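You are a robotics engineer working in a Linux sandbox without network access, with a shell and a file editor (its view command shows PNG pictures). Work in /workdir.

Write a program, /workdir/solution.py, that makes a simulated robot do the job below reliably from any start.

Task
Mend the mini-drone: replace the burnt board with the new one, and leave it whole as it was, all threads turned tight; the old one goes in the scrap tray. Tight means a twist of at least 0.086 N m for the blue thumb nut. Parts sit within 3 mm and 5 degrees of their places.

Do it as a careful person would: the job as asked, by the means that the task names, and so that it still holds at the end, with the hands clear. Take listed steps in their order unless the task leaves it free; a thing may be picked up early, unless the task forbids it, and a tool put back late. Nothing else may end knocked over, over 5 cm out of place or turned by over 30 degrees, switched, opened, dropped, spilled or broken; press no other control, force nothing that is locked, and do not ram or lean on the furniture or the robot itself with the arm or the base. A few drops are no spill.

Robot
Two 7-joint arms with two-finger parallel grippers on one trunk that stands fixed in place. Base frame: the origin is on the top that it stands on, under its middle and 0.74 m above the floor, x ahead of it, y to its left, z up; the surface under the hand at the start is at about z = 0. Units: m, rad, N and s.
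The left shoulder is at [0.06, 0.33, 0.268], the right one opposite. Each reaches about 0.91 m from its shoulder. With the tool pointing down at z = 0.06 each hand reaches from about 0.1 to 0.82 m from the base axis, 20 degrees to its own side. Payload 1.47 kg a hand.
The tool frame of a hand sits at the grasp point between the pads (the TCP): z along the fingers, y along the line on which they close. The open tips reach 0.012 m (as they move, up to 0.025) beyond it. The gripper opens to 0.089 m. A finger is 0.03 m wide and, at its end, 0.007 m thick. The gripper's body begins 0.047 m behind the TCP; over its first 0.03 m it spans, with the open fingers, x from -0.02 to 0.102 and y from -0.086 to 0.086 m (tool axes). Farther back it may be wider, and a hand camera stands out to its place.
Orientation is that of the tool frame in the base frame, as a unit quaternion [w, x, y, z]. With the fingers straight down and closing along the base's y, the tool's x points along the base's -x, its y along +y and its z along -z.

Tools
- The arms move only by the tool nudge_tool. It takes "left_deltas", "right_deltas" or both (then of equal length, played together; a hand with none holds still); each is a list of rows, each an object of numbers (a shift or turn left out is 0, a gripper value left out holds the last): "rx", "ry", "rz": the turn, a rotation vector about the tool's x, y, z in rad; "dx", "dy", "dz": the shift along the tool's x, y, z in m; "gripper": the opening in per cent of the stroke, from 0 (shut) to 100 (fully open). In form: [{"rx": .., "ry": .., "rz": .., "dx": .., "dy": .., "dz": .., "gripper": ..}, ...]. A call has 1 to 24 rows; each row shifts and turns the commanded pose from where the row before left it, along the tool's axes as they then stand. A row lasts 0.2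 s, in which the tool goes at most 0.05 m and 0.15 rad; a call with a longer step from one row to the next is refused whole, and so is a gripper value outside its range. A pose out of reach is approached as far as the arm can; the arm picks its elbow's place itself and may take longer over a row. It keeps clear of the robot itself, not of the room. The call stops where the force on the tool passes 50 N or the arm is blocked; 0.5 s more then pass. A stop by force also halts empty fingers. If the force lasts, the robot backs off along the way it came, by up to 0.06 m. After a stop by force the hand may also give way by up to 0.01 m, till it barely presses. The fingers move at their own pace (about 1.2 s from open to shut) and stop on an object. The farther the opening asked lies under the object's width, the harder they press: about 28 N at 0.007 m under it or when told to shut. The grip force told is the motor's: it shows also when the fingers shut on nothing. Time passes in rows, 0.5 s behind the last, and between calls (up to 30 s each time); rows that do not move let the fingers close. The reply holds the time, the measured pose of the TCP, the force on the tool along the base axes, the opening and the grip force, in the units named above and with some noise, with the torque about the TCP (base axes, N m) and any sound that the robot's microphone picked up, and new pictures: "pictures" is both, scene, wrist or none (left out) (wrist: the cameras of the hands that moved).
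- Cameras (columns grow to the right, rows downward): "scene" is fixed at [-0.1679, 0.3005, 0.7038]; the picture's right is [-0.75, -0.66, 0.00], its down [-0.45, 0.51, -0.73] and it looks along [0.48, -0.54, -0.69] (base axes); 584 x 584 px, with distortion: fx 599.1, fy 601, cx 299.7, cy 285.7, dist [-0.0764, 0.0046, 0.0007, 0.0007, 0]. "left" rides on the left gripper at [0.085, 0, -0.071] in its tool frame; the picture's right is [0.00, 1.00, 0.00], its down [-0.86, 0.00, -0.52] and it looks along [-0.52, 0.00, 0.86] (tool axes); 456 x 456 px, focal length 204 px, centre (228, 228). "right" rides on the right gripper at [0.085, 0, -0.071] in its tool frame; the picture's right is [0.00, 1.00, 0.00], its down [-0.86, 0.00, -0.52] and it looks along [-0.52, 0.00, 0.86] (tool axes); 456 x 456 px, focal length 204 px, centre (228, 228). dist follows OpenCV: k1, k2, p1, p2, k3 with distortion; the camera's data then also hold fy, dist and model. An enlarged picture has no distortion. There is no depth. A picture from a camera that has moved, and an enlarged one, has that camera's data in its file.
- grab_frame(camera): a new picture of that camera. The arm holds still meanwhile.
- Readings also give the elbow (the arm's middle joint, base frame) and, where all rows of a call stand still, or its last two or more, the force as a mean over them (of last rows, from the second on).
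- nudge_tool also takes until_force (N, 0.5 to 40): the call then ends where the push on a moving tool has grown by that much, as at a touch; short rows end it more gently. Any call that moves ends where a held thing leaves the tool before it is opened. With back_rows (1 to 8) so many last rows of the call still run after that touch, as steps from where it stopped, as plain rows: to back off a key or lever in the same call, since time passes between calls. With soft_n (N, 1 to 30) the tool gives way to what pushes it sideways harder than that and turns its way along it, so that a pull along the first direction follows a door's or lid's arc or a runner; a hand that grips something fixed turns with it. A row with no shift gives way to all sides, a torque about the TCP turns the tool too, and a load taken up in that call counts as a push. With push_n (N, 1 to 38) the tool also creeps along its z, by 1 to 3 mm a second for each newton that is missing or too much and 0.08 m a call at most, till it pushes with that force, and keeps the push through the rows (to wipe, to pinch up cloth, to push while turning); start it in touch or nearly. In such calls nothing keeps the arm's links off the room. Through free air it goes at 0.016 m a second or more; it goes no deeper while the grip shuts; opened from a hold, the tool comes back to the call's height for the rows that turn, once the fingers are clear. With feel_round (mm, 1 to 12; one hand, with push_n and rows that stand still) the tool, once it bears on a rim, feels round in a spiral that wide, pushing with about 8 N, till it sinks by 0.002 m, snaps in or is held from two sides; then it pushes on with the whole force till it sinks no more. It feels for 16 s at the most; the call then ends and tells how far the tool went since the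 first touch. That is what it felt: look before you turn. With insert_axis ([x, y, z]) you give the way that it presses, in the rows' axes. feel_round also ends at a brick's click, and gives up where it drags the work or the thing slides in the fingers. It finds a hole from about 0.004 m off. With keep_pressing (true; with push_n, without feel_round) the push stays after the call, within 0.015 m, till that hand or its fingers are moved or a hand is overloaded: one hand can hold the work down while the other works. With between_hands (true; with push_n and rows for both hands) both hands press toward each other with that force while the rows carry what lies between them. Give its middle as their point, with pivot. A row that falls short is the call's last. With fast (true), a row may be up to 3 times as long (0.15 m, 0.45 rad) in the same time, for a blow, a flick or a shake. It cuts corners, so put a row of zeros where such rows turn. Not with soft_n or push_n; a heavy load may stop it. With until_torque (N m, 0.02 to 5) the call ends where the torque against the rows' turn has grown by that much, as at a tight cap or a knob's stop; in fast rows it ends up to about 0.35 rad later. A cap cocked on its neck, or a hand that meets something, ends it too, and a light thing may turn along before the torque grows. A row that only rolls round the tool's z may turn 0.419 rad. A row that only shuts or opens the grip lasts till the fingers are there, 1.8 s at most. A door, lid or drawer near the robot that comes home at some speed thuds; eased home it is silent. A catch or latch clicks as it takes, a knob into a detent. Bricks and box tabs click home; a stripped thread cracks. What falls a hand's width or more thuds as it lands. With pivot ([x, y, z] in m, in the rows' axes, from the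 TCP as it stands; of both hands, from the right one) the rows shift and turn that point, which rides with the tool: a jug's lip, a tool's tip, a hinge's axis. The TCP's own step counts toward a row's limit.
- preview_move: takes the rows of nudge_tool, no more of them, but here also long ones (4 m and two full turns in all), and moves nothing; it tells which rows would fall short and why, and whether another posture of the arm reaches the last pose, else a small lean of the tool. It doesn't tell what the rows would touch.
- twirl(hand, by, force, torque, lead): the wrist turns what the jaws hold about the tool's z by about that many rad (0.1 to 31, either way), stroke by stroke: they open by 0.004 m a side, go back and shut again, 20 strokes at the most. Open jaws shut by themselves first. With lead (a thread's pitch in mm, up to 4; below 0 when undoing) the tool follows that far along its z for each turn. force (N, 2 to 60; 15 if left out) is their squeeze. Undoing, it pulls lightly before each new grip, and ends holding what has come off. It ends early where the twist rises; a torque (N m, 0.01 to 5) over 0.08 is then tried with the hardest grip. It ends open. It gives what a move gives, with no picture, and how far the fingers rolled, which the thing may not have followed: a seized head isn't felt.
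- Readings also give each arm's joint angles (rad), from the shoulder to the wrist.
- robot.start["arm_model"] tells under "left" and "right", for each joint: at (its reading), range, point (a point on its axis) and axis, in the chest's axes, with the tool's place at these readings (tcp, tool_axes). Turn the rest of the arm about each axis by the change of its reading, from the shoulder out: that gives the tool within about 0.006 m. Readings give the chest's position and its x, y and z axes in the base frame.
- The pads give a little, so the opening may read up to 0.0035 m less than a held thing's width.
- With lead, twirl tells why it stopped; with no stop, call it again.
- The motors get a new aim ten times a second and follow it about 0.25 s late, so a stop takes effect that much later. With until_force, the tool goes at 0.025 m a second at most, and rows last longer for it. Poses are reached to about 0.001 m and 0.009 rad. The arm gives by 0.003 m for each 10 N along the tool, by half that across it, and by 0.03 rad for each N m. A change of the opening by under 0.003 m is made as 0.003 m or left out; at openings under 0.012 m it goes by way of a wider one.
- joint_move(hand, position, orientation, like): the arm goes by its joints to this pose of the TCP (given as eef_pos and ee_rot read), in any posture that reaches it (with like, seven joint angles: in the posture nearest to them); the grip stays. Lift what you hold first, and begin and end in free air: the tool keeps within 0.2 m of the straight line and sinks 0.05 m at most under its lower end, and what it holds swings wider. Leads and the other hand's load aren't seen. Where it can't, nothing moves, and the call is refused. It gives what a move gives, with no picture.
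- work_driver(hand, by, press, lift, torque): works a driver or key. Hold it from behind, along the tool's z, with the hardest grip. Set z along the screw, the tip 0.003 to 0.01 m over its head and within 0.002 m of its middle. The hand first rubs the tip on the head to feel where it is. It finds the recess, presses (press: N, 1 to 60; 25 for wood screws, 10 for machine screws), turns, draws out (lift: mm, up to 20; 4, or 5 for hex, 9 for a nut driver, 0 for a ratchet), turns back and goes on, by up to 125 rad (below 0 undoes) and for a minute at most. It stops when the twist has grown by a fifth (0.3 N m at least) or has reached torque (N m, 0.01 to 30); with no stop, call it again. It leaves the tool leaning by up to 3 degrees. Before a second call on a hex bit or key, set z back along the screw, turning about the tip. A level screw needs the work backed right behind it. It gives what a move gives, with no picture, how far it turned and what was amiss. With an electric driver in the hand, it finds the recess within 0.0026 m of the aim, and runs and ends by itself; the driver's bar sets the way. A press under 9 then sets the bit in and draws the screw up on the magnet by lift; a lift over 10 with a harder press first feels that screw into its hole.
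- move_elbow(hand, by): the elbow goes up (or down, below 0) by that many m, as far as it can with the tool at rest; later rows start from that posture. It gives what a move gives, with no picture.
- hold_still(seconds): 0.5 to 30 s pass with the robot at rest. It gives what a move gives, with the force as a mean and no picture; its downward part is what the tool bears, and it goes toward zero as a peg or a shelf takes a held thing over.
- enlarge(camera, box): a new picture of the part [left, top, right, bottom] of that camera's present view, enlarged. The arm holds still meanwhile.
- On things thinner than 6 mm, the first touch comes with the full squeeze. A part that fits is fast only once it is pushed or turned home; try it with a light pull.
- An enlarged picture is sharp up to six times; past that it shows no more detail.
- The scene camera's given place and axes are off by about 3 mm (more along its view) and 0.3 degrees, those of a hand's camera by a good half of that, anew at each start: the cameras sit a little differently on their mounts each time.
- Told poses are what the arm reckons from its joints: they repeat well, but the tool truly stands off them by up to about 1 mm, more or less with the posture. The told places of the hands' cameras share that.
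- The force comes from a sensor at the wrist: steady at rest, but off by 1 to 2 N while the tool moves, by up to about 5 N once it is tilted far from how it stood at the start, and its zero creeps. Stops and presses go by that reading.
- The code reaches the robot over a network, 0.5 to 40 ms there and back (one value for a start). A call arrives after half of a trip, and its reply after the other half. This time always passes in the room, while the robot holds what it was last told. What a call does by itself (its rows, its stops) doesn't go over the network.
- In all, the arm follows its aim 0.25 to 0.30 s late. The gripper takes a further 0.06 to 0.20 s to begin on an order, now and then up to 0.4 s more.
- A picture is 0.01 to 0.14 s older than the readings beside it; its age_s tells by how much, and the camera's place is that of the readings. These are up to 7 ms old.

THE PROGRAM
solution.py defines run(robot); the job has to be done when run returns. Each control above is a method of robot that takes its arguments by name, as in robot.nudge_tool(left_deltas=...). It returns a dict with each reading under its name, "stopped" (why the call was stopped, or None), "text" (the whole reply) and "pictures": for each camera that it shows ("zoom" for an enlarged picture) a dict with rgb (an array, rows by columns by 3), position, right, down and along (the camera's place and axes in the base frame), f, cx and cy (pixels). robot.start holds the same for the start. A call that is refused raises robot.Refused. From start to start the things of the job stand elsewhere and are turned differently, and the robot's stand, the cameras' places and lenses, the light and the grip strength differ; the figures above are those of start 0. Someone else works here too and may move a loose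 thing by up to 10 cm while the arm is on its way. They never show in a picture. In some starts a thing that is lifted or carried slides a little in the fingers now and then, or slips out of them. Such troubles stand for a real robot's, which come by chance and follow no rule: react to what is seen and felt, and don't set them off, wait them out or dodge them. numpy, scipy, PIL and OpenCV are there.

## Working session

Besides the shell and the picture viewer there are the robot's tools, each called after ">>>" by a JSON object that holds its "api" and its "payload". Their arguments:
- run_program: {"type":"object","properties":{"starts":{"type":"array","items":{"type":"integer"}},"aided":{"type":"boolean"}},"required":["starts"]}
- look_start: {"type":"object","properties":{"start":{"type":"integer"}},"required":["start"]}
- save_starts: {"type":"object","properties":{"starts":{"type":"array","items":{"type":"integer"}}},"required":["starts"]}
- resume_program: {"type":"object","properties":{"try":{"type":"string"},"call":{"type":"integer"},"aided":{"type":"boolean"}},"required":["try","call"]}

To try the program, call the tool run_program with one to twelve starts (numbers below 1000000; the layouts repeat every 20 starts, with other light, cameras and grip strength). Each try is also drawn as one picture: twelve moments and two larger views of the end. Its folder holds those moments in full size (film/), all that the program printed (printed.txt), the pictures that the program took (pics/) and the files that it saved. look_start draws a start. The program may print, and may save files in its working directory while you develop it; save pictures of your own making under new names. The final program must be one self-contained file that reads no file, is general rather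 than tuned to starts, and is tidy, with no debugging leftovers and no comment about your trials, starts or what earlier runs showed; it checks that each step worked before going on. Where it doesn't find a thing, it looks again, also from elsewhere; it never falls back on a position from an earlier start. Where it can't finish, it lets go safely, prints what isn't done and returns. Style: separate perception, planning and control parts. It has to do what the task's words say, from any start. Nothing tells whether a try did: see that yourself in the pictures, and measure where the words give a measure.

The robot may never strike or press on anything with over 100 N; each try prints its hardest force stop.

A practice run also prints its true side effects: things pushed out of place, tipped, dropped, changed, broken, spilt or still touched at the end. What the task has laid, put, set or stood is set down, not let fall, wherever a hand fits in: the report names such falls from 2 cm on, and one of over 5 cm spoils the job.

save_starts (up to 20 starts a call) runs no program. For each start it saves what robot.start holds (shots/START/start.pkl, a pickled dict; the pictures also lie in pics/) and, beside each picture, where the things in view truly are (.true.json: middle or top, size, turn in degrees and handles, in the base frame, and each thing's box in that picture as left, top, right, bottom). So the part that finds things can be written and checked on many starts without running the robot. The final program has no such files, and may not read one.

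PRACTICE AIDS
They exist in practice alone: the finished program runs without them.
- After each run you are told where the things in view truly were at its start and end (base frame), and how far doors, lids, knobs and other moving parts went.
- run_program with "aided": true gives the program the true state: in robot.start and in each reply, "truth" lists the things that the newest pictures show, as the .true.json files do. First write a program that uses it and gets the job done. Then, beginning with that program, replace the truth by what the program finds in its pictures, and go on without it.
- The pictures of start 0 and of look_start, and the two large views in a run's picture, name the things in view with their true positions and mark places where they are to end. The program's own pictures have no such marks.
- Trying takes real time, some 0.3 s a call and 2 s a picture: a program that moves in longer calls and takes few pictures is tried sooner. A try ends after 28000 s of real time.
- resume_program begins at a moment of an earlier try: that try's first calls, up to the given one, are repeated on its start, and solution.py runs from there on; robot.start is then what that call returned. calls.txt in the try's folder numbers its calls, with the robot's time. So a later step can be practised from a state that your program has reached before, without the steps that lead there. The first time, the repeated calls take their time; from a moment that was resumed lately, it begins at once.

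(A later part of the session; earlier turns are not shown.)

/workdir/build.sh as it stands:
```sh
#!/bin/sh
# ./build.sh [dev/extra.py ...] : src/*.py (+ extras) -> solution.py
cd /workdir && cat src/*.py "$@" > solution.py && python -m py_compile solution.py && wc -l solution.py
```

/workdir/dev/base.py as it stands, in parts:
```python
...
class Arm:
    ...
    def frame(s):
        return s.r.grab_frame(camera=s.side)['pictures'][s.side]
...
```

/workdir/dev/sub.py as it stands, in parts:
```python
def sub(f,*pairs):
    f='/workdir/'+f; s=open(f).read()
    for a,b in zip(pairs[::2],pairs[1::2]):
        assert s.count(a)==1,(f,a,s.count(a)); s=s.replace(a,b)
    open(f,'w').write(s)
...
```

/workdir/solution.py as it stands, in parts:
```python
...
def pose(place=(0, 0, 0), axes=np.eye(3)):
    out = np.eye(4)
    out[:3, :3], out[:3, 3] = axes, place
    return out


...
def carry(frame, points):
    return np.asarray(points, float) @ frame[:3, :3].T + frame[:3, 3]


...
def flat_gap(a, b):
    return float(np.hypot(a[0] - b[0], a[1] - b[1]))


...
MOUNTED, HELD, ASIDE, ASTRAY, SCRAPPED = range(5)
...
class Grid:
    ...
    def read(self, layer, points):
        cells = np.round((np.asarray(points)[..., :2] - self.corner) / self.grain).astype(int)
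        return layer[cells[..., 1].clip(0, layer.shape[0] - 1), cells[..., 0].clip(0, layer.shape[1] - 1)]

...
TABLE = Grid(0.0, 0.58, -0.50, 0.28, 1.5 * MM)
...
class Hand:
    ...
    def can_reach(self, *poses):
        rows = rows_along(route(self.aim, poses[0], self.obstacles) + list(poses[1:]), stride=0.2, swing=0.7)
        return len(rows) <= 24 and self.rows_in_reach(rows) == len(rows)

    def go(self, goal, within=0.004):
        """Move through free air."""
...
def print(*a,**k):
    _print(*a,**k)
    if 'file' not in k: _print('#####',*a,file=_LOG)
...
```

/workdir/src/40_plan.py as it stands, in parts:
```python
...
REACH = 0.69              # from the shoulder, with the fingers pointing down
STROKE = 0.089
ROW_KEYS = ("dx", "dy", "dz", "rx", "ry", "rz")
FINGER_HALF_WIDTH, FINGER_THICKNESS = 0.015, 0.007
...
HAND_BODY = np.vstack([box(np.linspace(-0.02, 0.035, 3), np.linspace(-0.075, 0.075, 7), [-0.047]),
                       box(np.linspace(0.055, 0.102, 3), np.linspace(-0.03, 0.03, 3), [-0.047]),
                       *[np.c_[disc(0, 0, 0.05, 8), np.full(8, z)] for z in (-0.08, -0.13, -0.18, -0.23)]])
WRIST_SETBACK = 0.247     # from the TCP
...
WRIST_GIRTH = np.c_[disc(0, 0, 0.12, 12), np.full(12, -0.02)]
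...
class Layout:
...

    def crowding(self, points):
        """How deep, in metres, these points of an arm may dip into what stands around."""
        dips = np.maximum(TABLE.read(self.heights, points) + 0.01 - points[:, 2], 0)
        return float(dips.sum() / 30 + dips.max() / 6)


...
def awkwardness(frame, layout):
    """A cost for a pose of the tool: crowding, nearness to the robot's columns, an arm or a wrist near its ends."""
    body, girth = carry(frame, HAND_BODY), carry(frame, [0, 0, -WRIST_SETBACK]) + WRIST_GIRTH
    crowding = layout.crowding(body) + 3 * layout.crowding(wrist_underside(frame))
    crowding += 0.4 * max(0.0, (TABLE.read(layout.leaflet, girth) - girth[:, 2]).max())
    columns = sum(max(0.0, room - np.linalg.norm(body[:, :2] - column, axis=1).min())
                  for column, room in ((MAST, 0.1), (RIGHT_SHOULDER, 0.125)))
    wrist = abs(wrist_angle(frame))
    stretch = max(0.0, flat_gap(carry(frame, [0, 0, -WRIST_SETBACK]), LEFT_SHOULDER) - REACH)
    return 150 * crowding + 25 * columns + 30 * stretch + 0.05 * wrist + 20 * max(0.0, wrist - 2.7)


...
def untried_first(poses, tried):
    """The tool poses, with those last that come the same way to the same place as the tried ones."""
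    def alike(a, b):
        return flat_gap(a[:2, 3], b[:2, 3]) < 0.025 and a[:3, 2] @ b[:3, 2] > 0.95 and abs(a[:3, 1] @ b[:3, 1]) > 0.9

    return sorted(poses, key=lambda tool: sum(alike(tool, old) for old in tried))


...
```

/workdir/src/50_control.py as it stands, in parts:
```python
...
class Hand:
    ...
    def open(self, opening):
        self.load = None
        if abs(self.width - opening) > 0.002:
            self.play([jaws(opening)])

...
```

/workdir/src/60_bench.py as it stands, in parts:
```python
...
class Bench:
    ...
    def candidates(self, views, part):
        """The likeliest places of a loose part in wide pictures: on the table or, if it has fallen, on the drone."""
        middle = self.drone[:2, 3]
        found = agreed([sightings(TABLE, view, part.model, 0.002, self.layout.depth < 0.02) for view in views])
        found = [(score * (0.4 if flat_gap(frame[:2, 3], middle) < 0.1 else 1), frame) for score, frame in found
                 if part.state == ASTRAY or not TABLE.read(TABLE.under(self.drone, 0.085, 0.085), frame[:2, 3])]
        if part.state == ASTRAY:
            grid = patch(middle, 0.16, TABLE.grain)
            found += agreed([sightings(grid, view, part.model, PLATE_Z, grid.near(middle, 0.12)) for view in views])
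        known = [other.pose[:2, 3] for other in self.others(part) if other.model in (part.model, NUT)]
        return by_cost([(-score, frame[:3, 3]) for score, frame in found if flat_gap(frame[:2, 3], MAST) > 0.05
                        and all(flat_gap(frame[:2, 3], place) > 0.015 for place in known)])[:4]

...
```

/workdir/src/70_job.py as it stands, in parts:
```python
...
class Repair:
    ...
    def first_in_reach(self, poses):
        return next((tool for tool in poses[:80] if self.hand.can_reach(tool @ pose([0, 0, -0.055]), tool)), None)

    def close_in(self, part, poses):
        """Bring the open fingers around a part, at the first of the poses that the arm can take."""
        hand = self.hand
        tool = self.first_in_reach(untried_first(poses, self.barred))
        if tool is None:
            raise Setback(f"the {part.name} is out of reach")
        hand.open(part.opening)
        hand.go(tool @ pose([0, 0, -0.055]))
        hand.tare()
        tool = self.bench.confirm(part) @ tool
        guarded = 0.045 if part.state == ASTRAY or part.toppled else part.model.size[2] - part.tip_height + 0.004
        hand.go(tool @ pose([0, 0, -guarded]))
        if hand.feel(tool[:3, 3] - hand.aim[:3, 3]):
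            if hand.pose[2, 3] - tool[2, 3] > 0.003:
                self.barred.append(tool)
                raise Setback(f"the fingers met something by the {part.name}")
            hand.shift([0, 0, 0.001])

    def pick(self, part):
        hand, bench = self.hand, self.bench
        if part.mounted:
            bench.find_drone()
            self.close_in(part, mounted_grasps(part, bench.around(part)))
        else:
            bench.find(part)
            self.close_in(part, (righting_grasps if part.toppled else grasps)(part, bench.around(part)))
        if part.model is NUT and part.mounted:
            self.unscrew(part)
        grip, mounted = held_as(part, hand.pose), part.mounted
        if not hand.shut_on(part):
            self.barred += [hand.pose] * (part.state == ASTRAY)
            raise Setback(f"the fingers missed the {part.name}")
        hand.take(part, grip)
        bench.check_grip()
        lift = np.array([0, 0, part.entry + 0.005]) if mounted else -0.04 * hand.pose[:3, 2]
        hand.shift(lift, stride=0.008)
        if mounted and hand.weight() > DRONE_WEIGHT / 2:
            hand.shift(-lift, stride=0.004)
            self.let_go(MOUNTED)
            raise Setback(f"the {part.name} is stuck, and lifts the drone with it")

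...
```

```bash
cd /workdir; grep -v "^    go" runs/061_start7/log.txt | cut -c1-200 | awk '/^168 /{f=1} f' | grep -v "truth \(blue\|burnt\|drone can\|ducted\)" | awk '/fit board/{last=$0; next} {if(last){print last; last=""} print}' | sed -n 1,48p
```

```text
168 grab_frame {'camera': 'left'}
      truth new board [0.345, -0.217, 0.018] 106.0 65 [0.0, 0.035]
##### drop [(345, -217, 18, 't', 65)] 168
169 move_ 0  {'hand': 'left', 'by': 0.2} t=323.2 [0.3174, -0.2188, 0.1331] q7 -0.806 [1.0, 0.6, 0.1, 1.6, -0.1, 1.0, -0.8] E [0.1561, 0.1571, 0.49] w 0.0503 F [0.2, 0.5, 0.4] T [-0.07, 0.02, -0.01] le
170 preview 3 ok
171 nudge 7   t=325.2 [0.3411, -0.1641, 0.1148] q7 -0.89 w 0.0503 F [-0.06, 0.37, 0.3] T [-0.05, -0.03, -0.01] 
172 enlarge {'camera': 'left', 'box': [163, 77, 289, 203]}
      truth new board [0.345, -0.217, 0.018] 106.0 65 [0.0, 0.035]
173 nudge 7   t=327.2 [0.3179, -0.2194, 0.1147] q7 -0.801 w 0.0503 F [-0.04, 0.78, 0.89] T [-0.11, 0.0, -0.01] 
174 enlarge {'camera': 'left', 'box': [175, 153, 281, 259]}
      truth new board [0.345, -0.217, 0.018] 106.0 65 [0.0, 0.035]
    fit board 2 from [345.2 -217.9 14.7] y12.3 t40.1 to [345.6 -215.3 13.9] y12.0 t44.9 0.1 
    on_edge (array([ 344.9929, -210.789 ,   17.    ]), array([ 0.2928, -0.9559,  0.0208]))
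175 preview 5 ok
176 nudge 1 [52]  t=358.6 [0.3179, -0.2194, 0.1147] q7 -0.801 w 0.0462 F [-0.01, 0.95, 0.83] T [-0.13, 0.0, -0.01] 
177 nudge 12   t=361.5 [0.3475, -0.2175, 0.0906] q7 -0.192 w 0.0462 F [0.22, 1.09, 0.19] T [-0.2, 0.04, -0.01] 
178 hold_ 0  {'seconds': 0.5} t=362.6 [0.3475, -0.2175, 0.0906] q7 -0.192 E [0.1599, 0.1368, 0.4709] w 0.0462 F [0.26, 1.2, 0.4] T [-0.16, 0.04, -0.01] 
    weight 0.19
179 nudge 5   t=364.1 [0.3471, -0.2177, 0.0807] q7 -0.19 w 0.0462 F [0.21, 0.75, 0.56] T [-0.13, 0.02, -0.01] 
180 nudge 24  {'until_force': 3.0} t=368.9 [0.3474, -0.2179, 0.0528] q7 -0.19 E [0.166, 0.1271, 0.458] w 0.0462 F [-0.2, 1.3, 0.9] T [-0.15, 0.01, 0.0] stopped in row 21 (left hand): the force on the 
#####   recover the fingers met something by the new board 180
181 nudge 1 [61]  t=370.1 [0.3474, -0.2178, 0.0527] q7 -0.19 w 0.0544 F [-0.14, 1.09, 0.43] T [-0.16, -0.02, -0.01] 
182 nudge 8   t=372.2 [0.3472, -0.2178, 0.1357] q7 -0.185 w 0.0544 F [0.0, 0.9, 0.2] T [-0.12, -0.01, -0.01] 
183 nudge 1 [100]  t=373.6 [0.3472, -0.2178, 0.1356] q7 -0.185 w 0.0887 F [-0.02, 0.9, 0.14] T [-0.12, -0.01, -0.01] 
184 move_ 0  {'hand': 'left', 'by': 0.2} t=374.4 [0.3472, -0.2178, 0.1356] q7 -0.185 [1.1, 0.6, 0.0, 1.5, 0.0, 1.1, -0.2] E [0.1558, 0.1479, 0.4829] w 0.0887 F [-0.1, 0.9, 0.1] T [-0.13, -0.01, 0.0] l
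185 preview 3 ok
186 nudge 7   t=376.4 [0.327, -0.1538, 0.1276] q7 -0.206 w 0.0887 F [0.34, 0.69, 0.61] T [-0.09, 0.05, -0.01] 
187 enlarge {'camera': 'left', 'box': [164, 77, 289, 202]}
      truth new board [0.346, -0.217, 0.018] 106.0 65 [0.0, 0.035]
188 nudge 7   t=378.4 [0.3454, -0.211, 0.1271] q7 -0.183 w 0.0887 F [0.11, 1.12, 0.29] T [-0.16, 0.02, -0.01] 
189 enlarge {'camera': 'left', 'box': [174, 153, 280, 259]}
      truth new board [0.346, -0.217, 0.018] 106.0 65 [0.0, 0.035]
    fit board 2 from [360.5 -180.1 6.1] y83.4 t40.1 to [363.1 -180.7 16.0] y89.2 t38.5 0.07 
    on_edge (array([ 344.846 , -210.9005,   17.    ]), array([ 0.2838, -0.9587,  0.0208]))
190 preview 3 ok
191 nudge 1 [52]  t=409.9 [0.3454, -0.211, 0.127] q7 -0.182 w 0.0456 F [-0.06, 1.26, 0.43] T [-0.18, -0.02, -0.01] 
192 nudge 7   t=411.9 [0.3472, -0.2174, 0.0911] q7 -0.185 w 0.0456 F [-0.21, 1.06, 0.25] T [-0.18, -0.05, -0.01] 
193 hold_ 0  {'seconds': 0.5} t=412.9 [0.3472, -0.2174, 0.0911] q7 -0.185 E [0.1631, 0.1392, 0.472] w 0.0456 F [-0.27, 1.22, 0.49] T [-0.17, -0.05, -0.01] 
    weight -0.09
194 nudge 5   t=414.4 [0.3474, -0.2175, 0.0806] q7 -0.185 w 0.0456 F [-0.09, 1.09, 0.3] T [-0.16, -0.04, -0.01] 
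195 nudge 24  {'until_force': 3.0} t=419.3 [0.3473, -0.218, 0.053] q7 -0.197 E [0.1659, 0.1269, 0.4579] w 0.0459 F [-0.2, 1.5, 1.2] T [-0.17, 0.0, -0.02] stopped in row 21 (left hand): the force on th
#####   recover the fingers met something by the new board 195
196 nudge 1 [61]  t=420.4 [0.3473, -0.218, 0.0529] q7 -0.197 w 0.0537 F [-0.11, 1.21, 0.76] T [-0.18, -0.02, -0.01] 
197 nudge 8   t=422.6 [0.347, -0.2176, 0.1351] q7 -0.194 w 0.0541 F [-0.4, 0.9, 0.9] T [-0.13, -0.07, -0.01] 
198 nudge 1 [100]  t=423.9 [0.347, -0.2175, 0.135] q7 -0.194 w 0.0887 F [-0.35, 0.95, 0.95] T [-0.14, -0.06, -0.01] 
199 move_ 0  {'hand': 'left', 'by': 0.2} t=424.8 [0.347, -0.2175, 0.135] q7 -0.194 [1.1, 0.6, 0.0, 1.5, -0.0, 1.1, -0.2] E [0.1559, 0.1481, 0.4828] w 0.0887 F [-0.3, 0.9, 1.0] T [-0.13, -0.06, -0.01] 
200 nudge 12   t=428.5 [0.3195, -0.0008, 0.3302] q7 -0.375 w 0.0887 F [-0.3, 1.2, 0.7] T [-0.16, -0.05, -0.02] 
201 joint 0  {'hand': 'left', 'position': [np.float64(0.32), np.float64(0.0), 0.33]} t=429.6 [0.3194, 0.0001, 0.3298] q7 0.005 [0.9, -0.2, 0.0, 2.0, 0.0, 1.4, 0.0] E [0.0549, 0.336, 0.566] w 0.0887 F 
```

```bash
cd /workdir && grep -v "^    go" runs/061_start2/log.txt | cut -c1-260 | awk '/^57 /{f=1} f' | grep -v "truth \(blue\|burnt\|drone can\|ducted\)" | awk '/fit board/{last=$0; next} {if(last){print last; last=""} print}' | grep -v "enlarge\|grab\|weight\|hold_" | uniq | sed -n 1,60p
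```

```text
57 nudge 24  {'until_force': 3.0} t=116.0 [0.4542, -0.1884, 0.0574] q7 -1.45 E [0.2478, 0.182, 0.445] w 0.0464 F [0.5, 0.1, 1.0] T [0.01, -0.04, -0.02] stopped in row 19 (left hand): the force on the tool changed by as much as was asked; the commanded pose now
#####   recover the fingers met something by the new board 57
58 nudge 1 [61]  t=116.9 [0.4531, -0.1876, 0.0574] q7 -1.449 w 0.0545 F [0.14, 0.19, 0.49] T [-0.05, 0.01, -0.02] 
59 nudge 8   t=119.1 [0.453, -0.1874, 0.1349] q7 -1.564 w 0.0545 F [0.0, 0.4, 0.1] T [-0.05, 0.01, -0.02] 
60 nudge 1 [100]  t=120.4 [0.453, -0.1874, 0.1349] q7 -1.564 w 0.0888 F [-0.03, 0.33, 0.07] T [-0.03, -0.03, -0.01] 
61 move_ 0  {'hand': 'left', 'by': 0.2} t=121.7 [0.4534, -0.1879, 0.1353] q7 -1.705 [0.8, 0.6, 0.2, 1.6, -0.7, 0.8, -1.7] E [0.184, 0.1741, 0.4898] w 0.0888 F [-0.4, 0.0, 0.1] T [0.0, -0.04, -0.01] left hand out of reach, approached as far as the arm can: row 
62 preview 4 ok
63 nudge 13   t=124.8 [0.4634, -0.1881, 0.1244] q7 -2.112 E [0.237, 0.165, 0.4418] w 0.0888 F [0.65, -0.04, -0.08] T [-0.01, 0.09, 0.0] 
      truth new board [0.464, -0.188, 0.014] 0.0 145 [0.0, 0.027]
65 nudge 7   t=126.8 [0.4086, -0.1861, 0.1243] q7 -2.049 w 0.0888 F [0.49, 0.23, 0.0] T [-0.05, 0.1, 0.01] 
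      truth new board [0.464, -0.188, 0.014] 0.0 145 [0.0, 0.027]
    fit board 2 from [462.2 -188.2 9.8] y179.3 t0.0 to [466.7 -188.2 9.2] y179.9 t33.6 0.88 
67 preview 5 ok
68 nudge 1 [52]  t=158.2 [0.4086, -0.186, 0.1243] q7 -2.049 w 0.0464 F [0.54, 0.19, 0.07] T [-0.03, 0.09, 0.01] 
69 nudge 16   t=161.9 [0.4052, -0.194, 0.0723] q7 -0.831 E [0.132, 0.1218, 0.469] w 0.0464 F [1.19, 0.74, 20.31] T [-0.11, 2.15, -0.13] 
70 nudge 5   t=163.5 [0.4049, -0.1943, 0.0725] q7 -0.831 w 0.0464 F [3.57, 1.11, 38.49] T [-0.14, 4.24, -0.14] 
#####   recover the arm didn't get through: out of reach 70
71 nudge 1 [61]  t=164.6 [0.4048, -0.1943, 0.0727] q7 -0.831 w 0.0545 F [4.13, 1.42, 39.02] T [-0.11, 4.42, -0.17] 
72 nudge 7   t=166.6 [0.392, -0.1877, 0.1076] q7 -0.846 w 0.0545 F [-0.7, 0.2, 0.7] T [0.0, 0.04, -0.03] 
73 nudge 9  {'until_force': 6} t=168.9 [0.3784, -0.1499, 0.1082] q7 -0.775 [1.3, 0.5, -0.0, 2.0, -1.4, 1.0, -0.8] w 0.0545 F [-0.7, 0.2, 0.8] T [-0.01, 0.04, -0.02] 
74 nudge 4   t=170.3 [0.3763, -0.1513, 0.1345] q7 -0.833 w 0.0545 F [-0.9, 0.1, 0.7] T [0.0, 0.02, -0.02] 
75 nudge 1 [100]  t=171.6 [0.3763, -0.1513, 0.1345] q7 -0.833 w 0.0888 F [-0.97, 0.1, 0.73] T [0.01, 0.02, -0.02] 
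76 move_ 0  {'hand': 'left', 'by': 0.2} t=172.5 [0.3763, -0.1513, 0.1345] q7 -0.833 [1.3, 0.4, -0.0, 2.0, -1.4, 1.1, -0.8] E [0.1039, 0.164, 0.511] w 0.0888 F [-0.9, 0.2, 0.7] T [-0.01, 0.02, -0.03] left hand out of reach, approached as far as the arm can: row
77 nudge 10   t=175.1 [0.2873, -0.0022, 0.3028] q7 -1.143 w 0.0888 F [-1.0, 0.0, 1.3] T [0.01, 0.08, 0.0] 
78 joint 0  {'hand': 'left', 'position': [np.float64(0.32), np.float64(0.0), 0.33]} t=177.1 [0.3203, -0.0, 0.3302] q7 -0.003 [0.9, -0.2, 0.0, 2.0, 0.0, 1.4, -0.0] E [0.056, 0.3339, 0.566] w 0.0888 F [0.4, 0.0, -0.2] T [0.0, 0.05, 0.0] 
79 nudge 10   t=179.7 [0.2998, -0.0501, 0.3298] q7 -0.559 w 0.0888 F [0.34, -0.01, -0.19] T [-0.01, 0.04, 0.0] 
      truth new board [0.463, -0.195, 0.013] 0.0 148 [0.0, 0.026]
81 nudge 16   t=183.4 [0.3296, -0.0798, 0.3298] q7 0.991 E [0.096, 0.277, 0.5589] w 0.0888 F [0.47, -0.16, -0.02] T [0.04, 0.08, 0.01] 
      truth new board [0.463, -0.195, 0.013] 0.0 148 [0.0, 0.026]
    survey ('[346.5 -102.5 33.0] y-172.5 t0.0', '[228.2 -301.5 12.0] y86.9 t0.0', '[229.8 59.3 8.0] y93.9 t0.0')
83 preview 5 ok
84 nudge 18   t=189.9 [0.4638, -0.1282, 0.1234] q7 -0.667 E [0.2059, 0.188, 0.485] w 0.0888 F [0.6, -0.15, -0.17] T [0.01, 0.05, 0.0] 
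      truth new board [0.463, -0.195, 0.013] 0.0 148 [0.0, 0.026]
86 nudge 7   t=191.8 [0.4641, -0.1886, 0.1233] q7 -0.602 w 0.0888 F [0.53, 0.18, -0.17] T [-0.03, 0.1, 0.0] 
      truth new board [0.463, -0.195, 0.013] 0.0 148 [0.0, 0.026]
    fit board 2 from [460.7 -194.6 8.4] y6.4 t0.0 to [465.3 -194.4 9.1] y0.0 t32.0 0.98 
88 preview 7 ok
89 nudge 1 [52]  t=222.4 [0.4641, -0.1886, 0.1232] q7 -0.602 w 0.046 F [0.58, 0.19, -0.26] T [-0.01, 0.1, 0.0] 
90 nudge 24   t=227.8 [0.4021, -0.1949, 0.1189] q7 -0.899 E [0.1252, 0.1409, 0.488] w 0.046 F [-0.6, 0.2, 0.5] T [-0.01, 0.02, -0.01] 
91 nudge 6   t=229.5 [0.404, -0.1984, 0.0716] q7 -0.834 w 0.046 F [0.38, 0.18, 15.82] T [-0.11, 1.6, -0.03] 
92 nudge 5   t=231.1 [0.404, -0.1987, 0.0712] q7 -0.836 w 0.046 F [2.03, -0.16, 29.84] T [-0.13, 3.18, -0.05] 
#####   recover the arm didn't get through: out of reach 92
93 nudge 1 [61]  t=232.0 [0.4041, -0.1988, 0.0711] q7 -0.838 w 0.054 F [2.16, -0.03, 29.75] T [-0.13, 3.2, 0.03] 
94 nudge 7   t=234.0 [0.3949, -0.1925, 0.1133] q7 -0.876 w 0.054 F [-0.6, 0.1, 0.6] T [0.0, 0.04, -0.01] 
95 nudge 9  {'until_force': 6} t=236.3 [0.3805, -0.1556, 0.1142] q7 -0.808 [1.3, 0.5, 0.0, 2.0, -1.4, 1.0, -0.8] w 0.054 F [-0.7, 0.1, 0.8] T [0.0, 0.04, -0.01] 
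96 nudge 3   t=237.5 [0.3792, -0.1568, 0.1354] q7 -0.855 w 0.054 F [-0.6, 0.3, 0.4] T [-0.01, 0.0, -0.04] 
97 nudge 1 [100]  t=238.8 [0.3792, -0.1568, 0.1354] q7 -0.855 w 0.0888 F [-0.63, 0.24, 0.5] T [0.0, 0.03, -0.02] 
98 move_ 0  {'hand': 'left', 'by': 0.2} t=239.7 [0.3792, -0.1568, 0.1354] q7 -0.855 [1.3, 0.4, 0.0, 2.0, -1.4, 1.0, -0.9] E [0.1101, 0.1681, 0.513] w 0.0888 F [-0.5, 0.2, 0.6] T [0.0, 0.03, -0.03] left hand out of reach, approached as far as the arm can: row 1
99 preview 5 ok
100 nudge 16   t=243.4 [0.4546, -0.1887, 0.1065] q7 -2.059 E [0.2161, 0.1531, 0.4487] w 0.0888 F [0.73, -0.33, -0.3] T [0.05, 0.1, 0.01] 
      truth new board [0.463, -0.195, 0.013] 0.0 148 [0.0, 0.026]
102 nudge 8   t=245.6 [0.4089, -0.1942, 0.1227] q7 -2.056 w 0.0888 F [0.63, -0.1, -0.07] T [0.04, 0.13, -0.01] 
      truth new board [0.463, -0.195, 0.013] 0.0 148 [0.0, 0.026]
    fit board 2 from [462.7 -194.6 8.4] y179.8 t0.0 to [466.0 -194.6 8.6] y180.0 t33.0 0.98 
104 preview 3 ok
105 nudge 1 [52]  t=269.0 [0.4089, -0.1941, 0.1227] q7 -2.056 w 0.0456 F [0.6, -0.15, -0.24] T [0.04, 0.08, -0.01] 
106 nudge 7   t=270.9 [0.4654, -0.1941, 0.0902] q7 -2.128 w 0.0456 F [0.58, -0.12, -0.47] T [0.0, 0.08, 0.0] 
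      truth new board [0.463, -0.195, 0.013] 0.0 148 [0.0, 0.026]
    fit board 1 from [466.0 -194.6 8.6] y180.0 t33.0 to [465.7 -194.6 8.6] y-180.0 t33.0 1.0 
109 nudge 6   t=273.7 [0.4649, -0.1939, 0.0796] q7 -2.124 w 0.0456 F [0.76, -0.08, -0.21] T [-0.02, 0.12, 0.0] 
```

```bash
cd /workdir && cat > dev/ed.py <<'EOF'
from sub import *
sub('src/40_plan.py',
'''    """The tool poses, with those last that come the same way to the same place as the tried ones."""
    def alike(a, b):
        return flat_gap(a[:2, 3], b[:2, 3]) < 0.025 and a[:3, 2] @ b[:3, 2] > 0.95 and abs(a[:3, 1] @ b[:3, 1]) > 0.9

    return sorted(poses, key=lambda tool: sum(alike(tool, old) for old in tried))
''','''    """The tool poses, with those last that come the same way to about the same place as the tried ones."""
    def likeness(a, b):
        same_way = a[:3, 2] @ b[:3, 2] > 0.95 and abs(a[:3, 1] @ b[:3, 1]) > 0.9
        return same_way * max(0.0, 0.025 - flat_gap(a[:2, 3], b[:2, 3]))

    return sorted(poses, key=lambda tool: sum(likeness(tool, old) for old in tried))
''',
'''    body, girth = carry(frame, HAND_BODY), carry(frame, [0, 0, -WRIST_SETBACK]) + WRIST_GIRTH
''','''    body, girth = carry(frame, HAND_BODY), carry(frame, [0, 0, -WRIST_SETBACK]) + WRIST_GIRTH
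    if layout.struck(body) or layout.struck(body - APPROACH * frame[:3, 2]):
        return np.inf
''',
'''    def crowding(self, points):
''','''    def struck(self, points):
        """Whether any of these points lies in the table, or in one of the things whose shapes are known."""
        return bool((points[:, 2] < TABLE.read(self.things, points)).any())

    def crowding(self, points):
''',
'''STROKE = 0.089
''','''APPROACH = 0.055          # the last part of the way to a grasp runs along the tool
STROKE = 0.089
''')
sub('src/70_job.py',
'self.hand.can_reach(tool @ pose([0, 0, -0.055]), tool)','self.hand.can_reach(tool @ pose([0, 0, -APPROACH]), tool)',
'        hand.go(tool @ pose([0, 0, -0.055]))','        hand.go(tool @ pose([0, 0, -APPROACH]))')
EOF
cd dev && python ed.py && cd .. && ./build.sh && awk 'length>130{print FILENAME": "FNR": "length}' solution.py; python -m pyflakes solution.py 2>&1 | head; grep -n "awkwardness" src/*.py | cut -c1-150
```

```text
2031 solution.py
python3.13: No module named pyflakes
src/40_plan.py:155:def awkwardness(frame, layout):
src/40_plan.py:180:        options.append((cost + 0.15 * abs(swing) + max(awkwardness(frame, layout) for frame in pair), pair))
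src/40_plan.py:224:            again = min(awkwardness(shifted(stand @ retake, spot), layout) for retake in retakes)
src/40_plan.py:225:            options.append((cost + 3 * max(awkwardness(tool, layout), again), tool))
src/40_plan.py:235:        options.append((10 * abs(along) + 30 * abs(across) + 3 * abs(pitch) + awkwardness(tool, layout), tool))
src/40_plan.py:267:    return by_cost([(awkwardness(tool, layout), tool) for tool in tools])
src/40_plan.py:321:            options.append((cost + awkwardness(tool, layout), tool))
src/40_plan.py:339:            options.append((on_side * abs(swing) + 50 * along + 10 * lift + awkwardness(clear, layout), clear))
```

```bash
cd /workdir && cat > dev/ed.py <<'EOF'
from sub import *
sub('src/70_job.py',
'''            self.barred += [hand.pose] * (part.state == ASTRAY)
''','''            if part.state == ASTRAY:
                self.barred.append(hand.pose)
''')
EOF
cd dev && python ed.py && cd .. && python - <<'EOF'
import re
for f in ('src/50_control.py','src/60_bench.py','src/70_job.py'):
    s=open(f).read(); print(f,repr(s[:3]),repr(s[-30:]))
EOF
./build.sh && python - <<'EOF'
import ast,re,collections
s=open('solution.py').read(); t=ast.parse(s)
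words=collections.Counter(re.findall(r'[A-Za-z_]\w*',s))
names=set()
for n in ast.walk(t):
    if isinstance(n,(ast.FunctionDef,ast.ClassDef)): names.add(n.name)
    if isinstance(n,ast.Name) and isinstance(n.ctx,ast.Store): names.add(n.id)
    if isinstance(n,ast.Attribute) and isinstance(n.ctx,ast.Store): names.add(n.attr)
print('once:',[n for n in names if words[n]<2])
print('blank runs', [(s[:m.start()].count('\n')+1, len(m.group())) for m in re.finditer(r'\n{4,}',s)])
print('headers', [(s[:m.start()].count('\n')+1,len(m.group(1))) for m in re.finditer(r'(\n+)# =====.*\n# [A-Z]',s)])
EOF
```

```text
src/50_control.py '\n# ' '.view_of(picture, past_load)\n\n'
src/60_bench.py '\n\n#' 'nalg.norm(turn_vector(error))\n'
src/70_job.py '\n\n#' '    break\n    repair.finish()\n'
2032 solution.py
once: []
blank runs [(1465, 4)]
headers [(31, 3), (106, 3), (389, 2), (531, 3), (833, 2), (1196, 3), (1465, 4), (1694, 3)]
```

```bash
cd /workdir && python - <<'EOF'
import glob
for i,f in enumerate(sorted(glob.glob('src/*.py'))):
    s=open(f).read().strip('\n')+'\n'
    open(f,'w').write(('\n\n' if i else '')+s)
EOF
./build.sh && python - <<'EOF'
import re
s=open('/workdir/solution.py').read()
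print('headers', [(s[:m.start()].count('\n')+1,len(m.group(1))) for m in re.finditer(r'(\n+)# =====.*\n# [A-Z]',s)])
EOF
mkdir -p dev/src_062 && cp src/*.py dev/src_062/ && cp solution.py dev/solution_062.txt
```

```text
2033 solution.py
headers [(31, 3), (106, 3), (389, 3), (532, 3), (834, 3), (1198, 3), (1467, 3), (1695, 3)]
```

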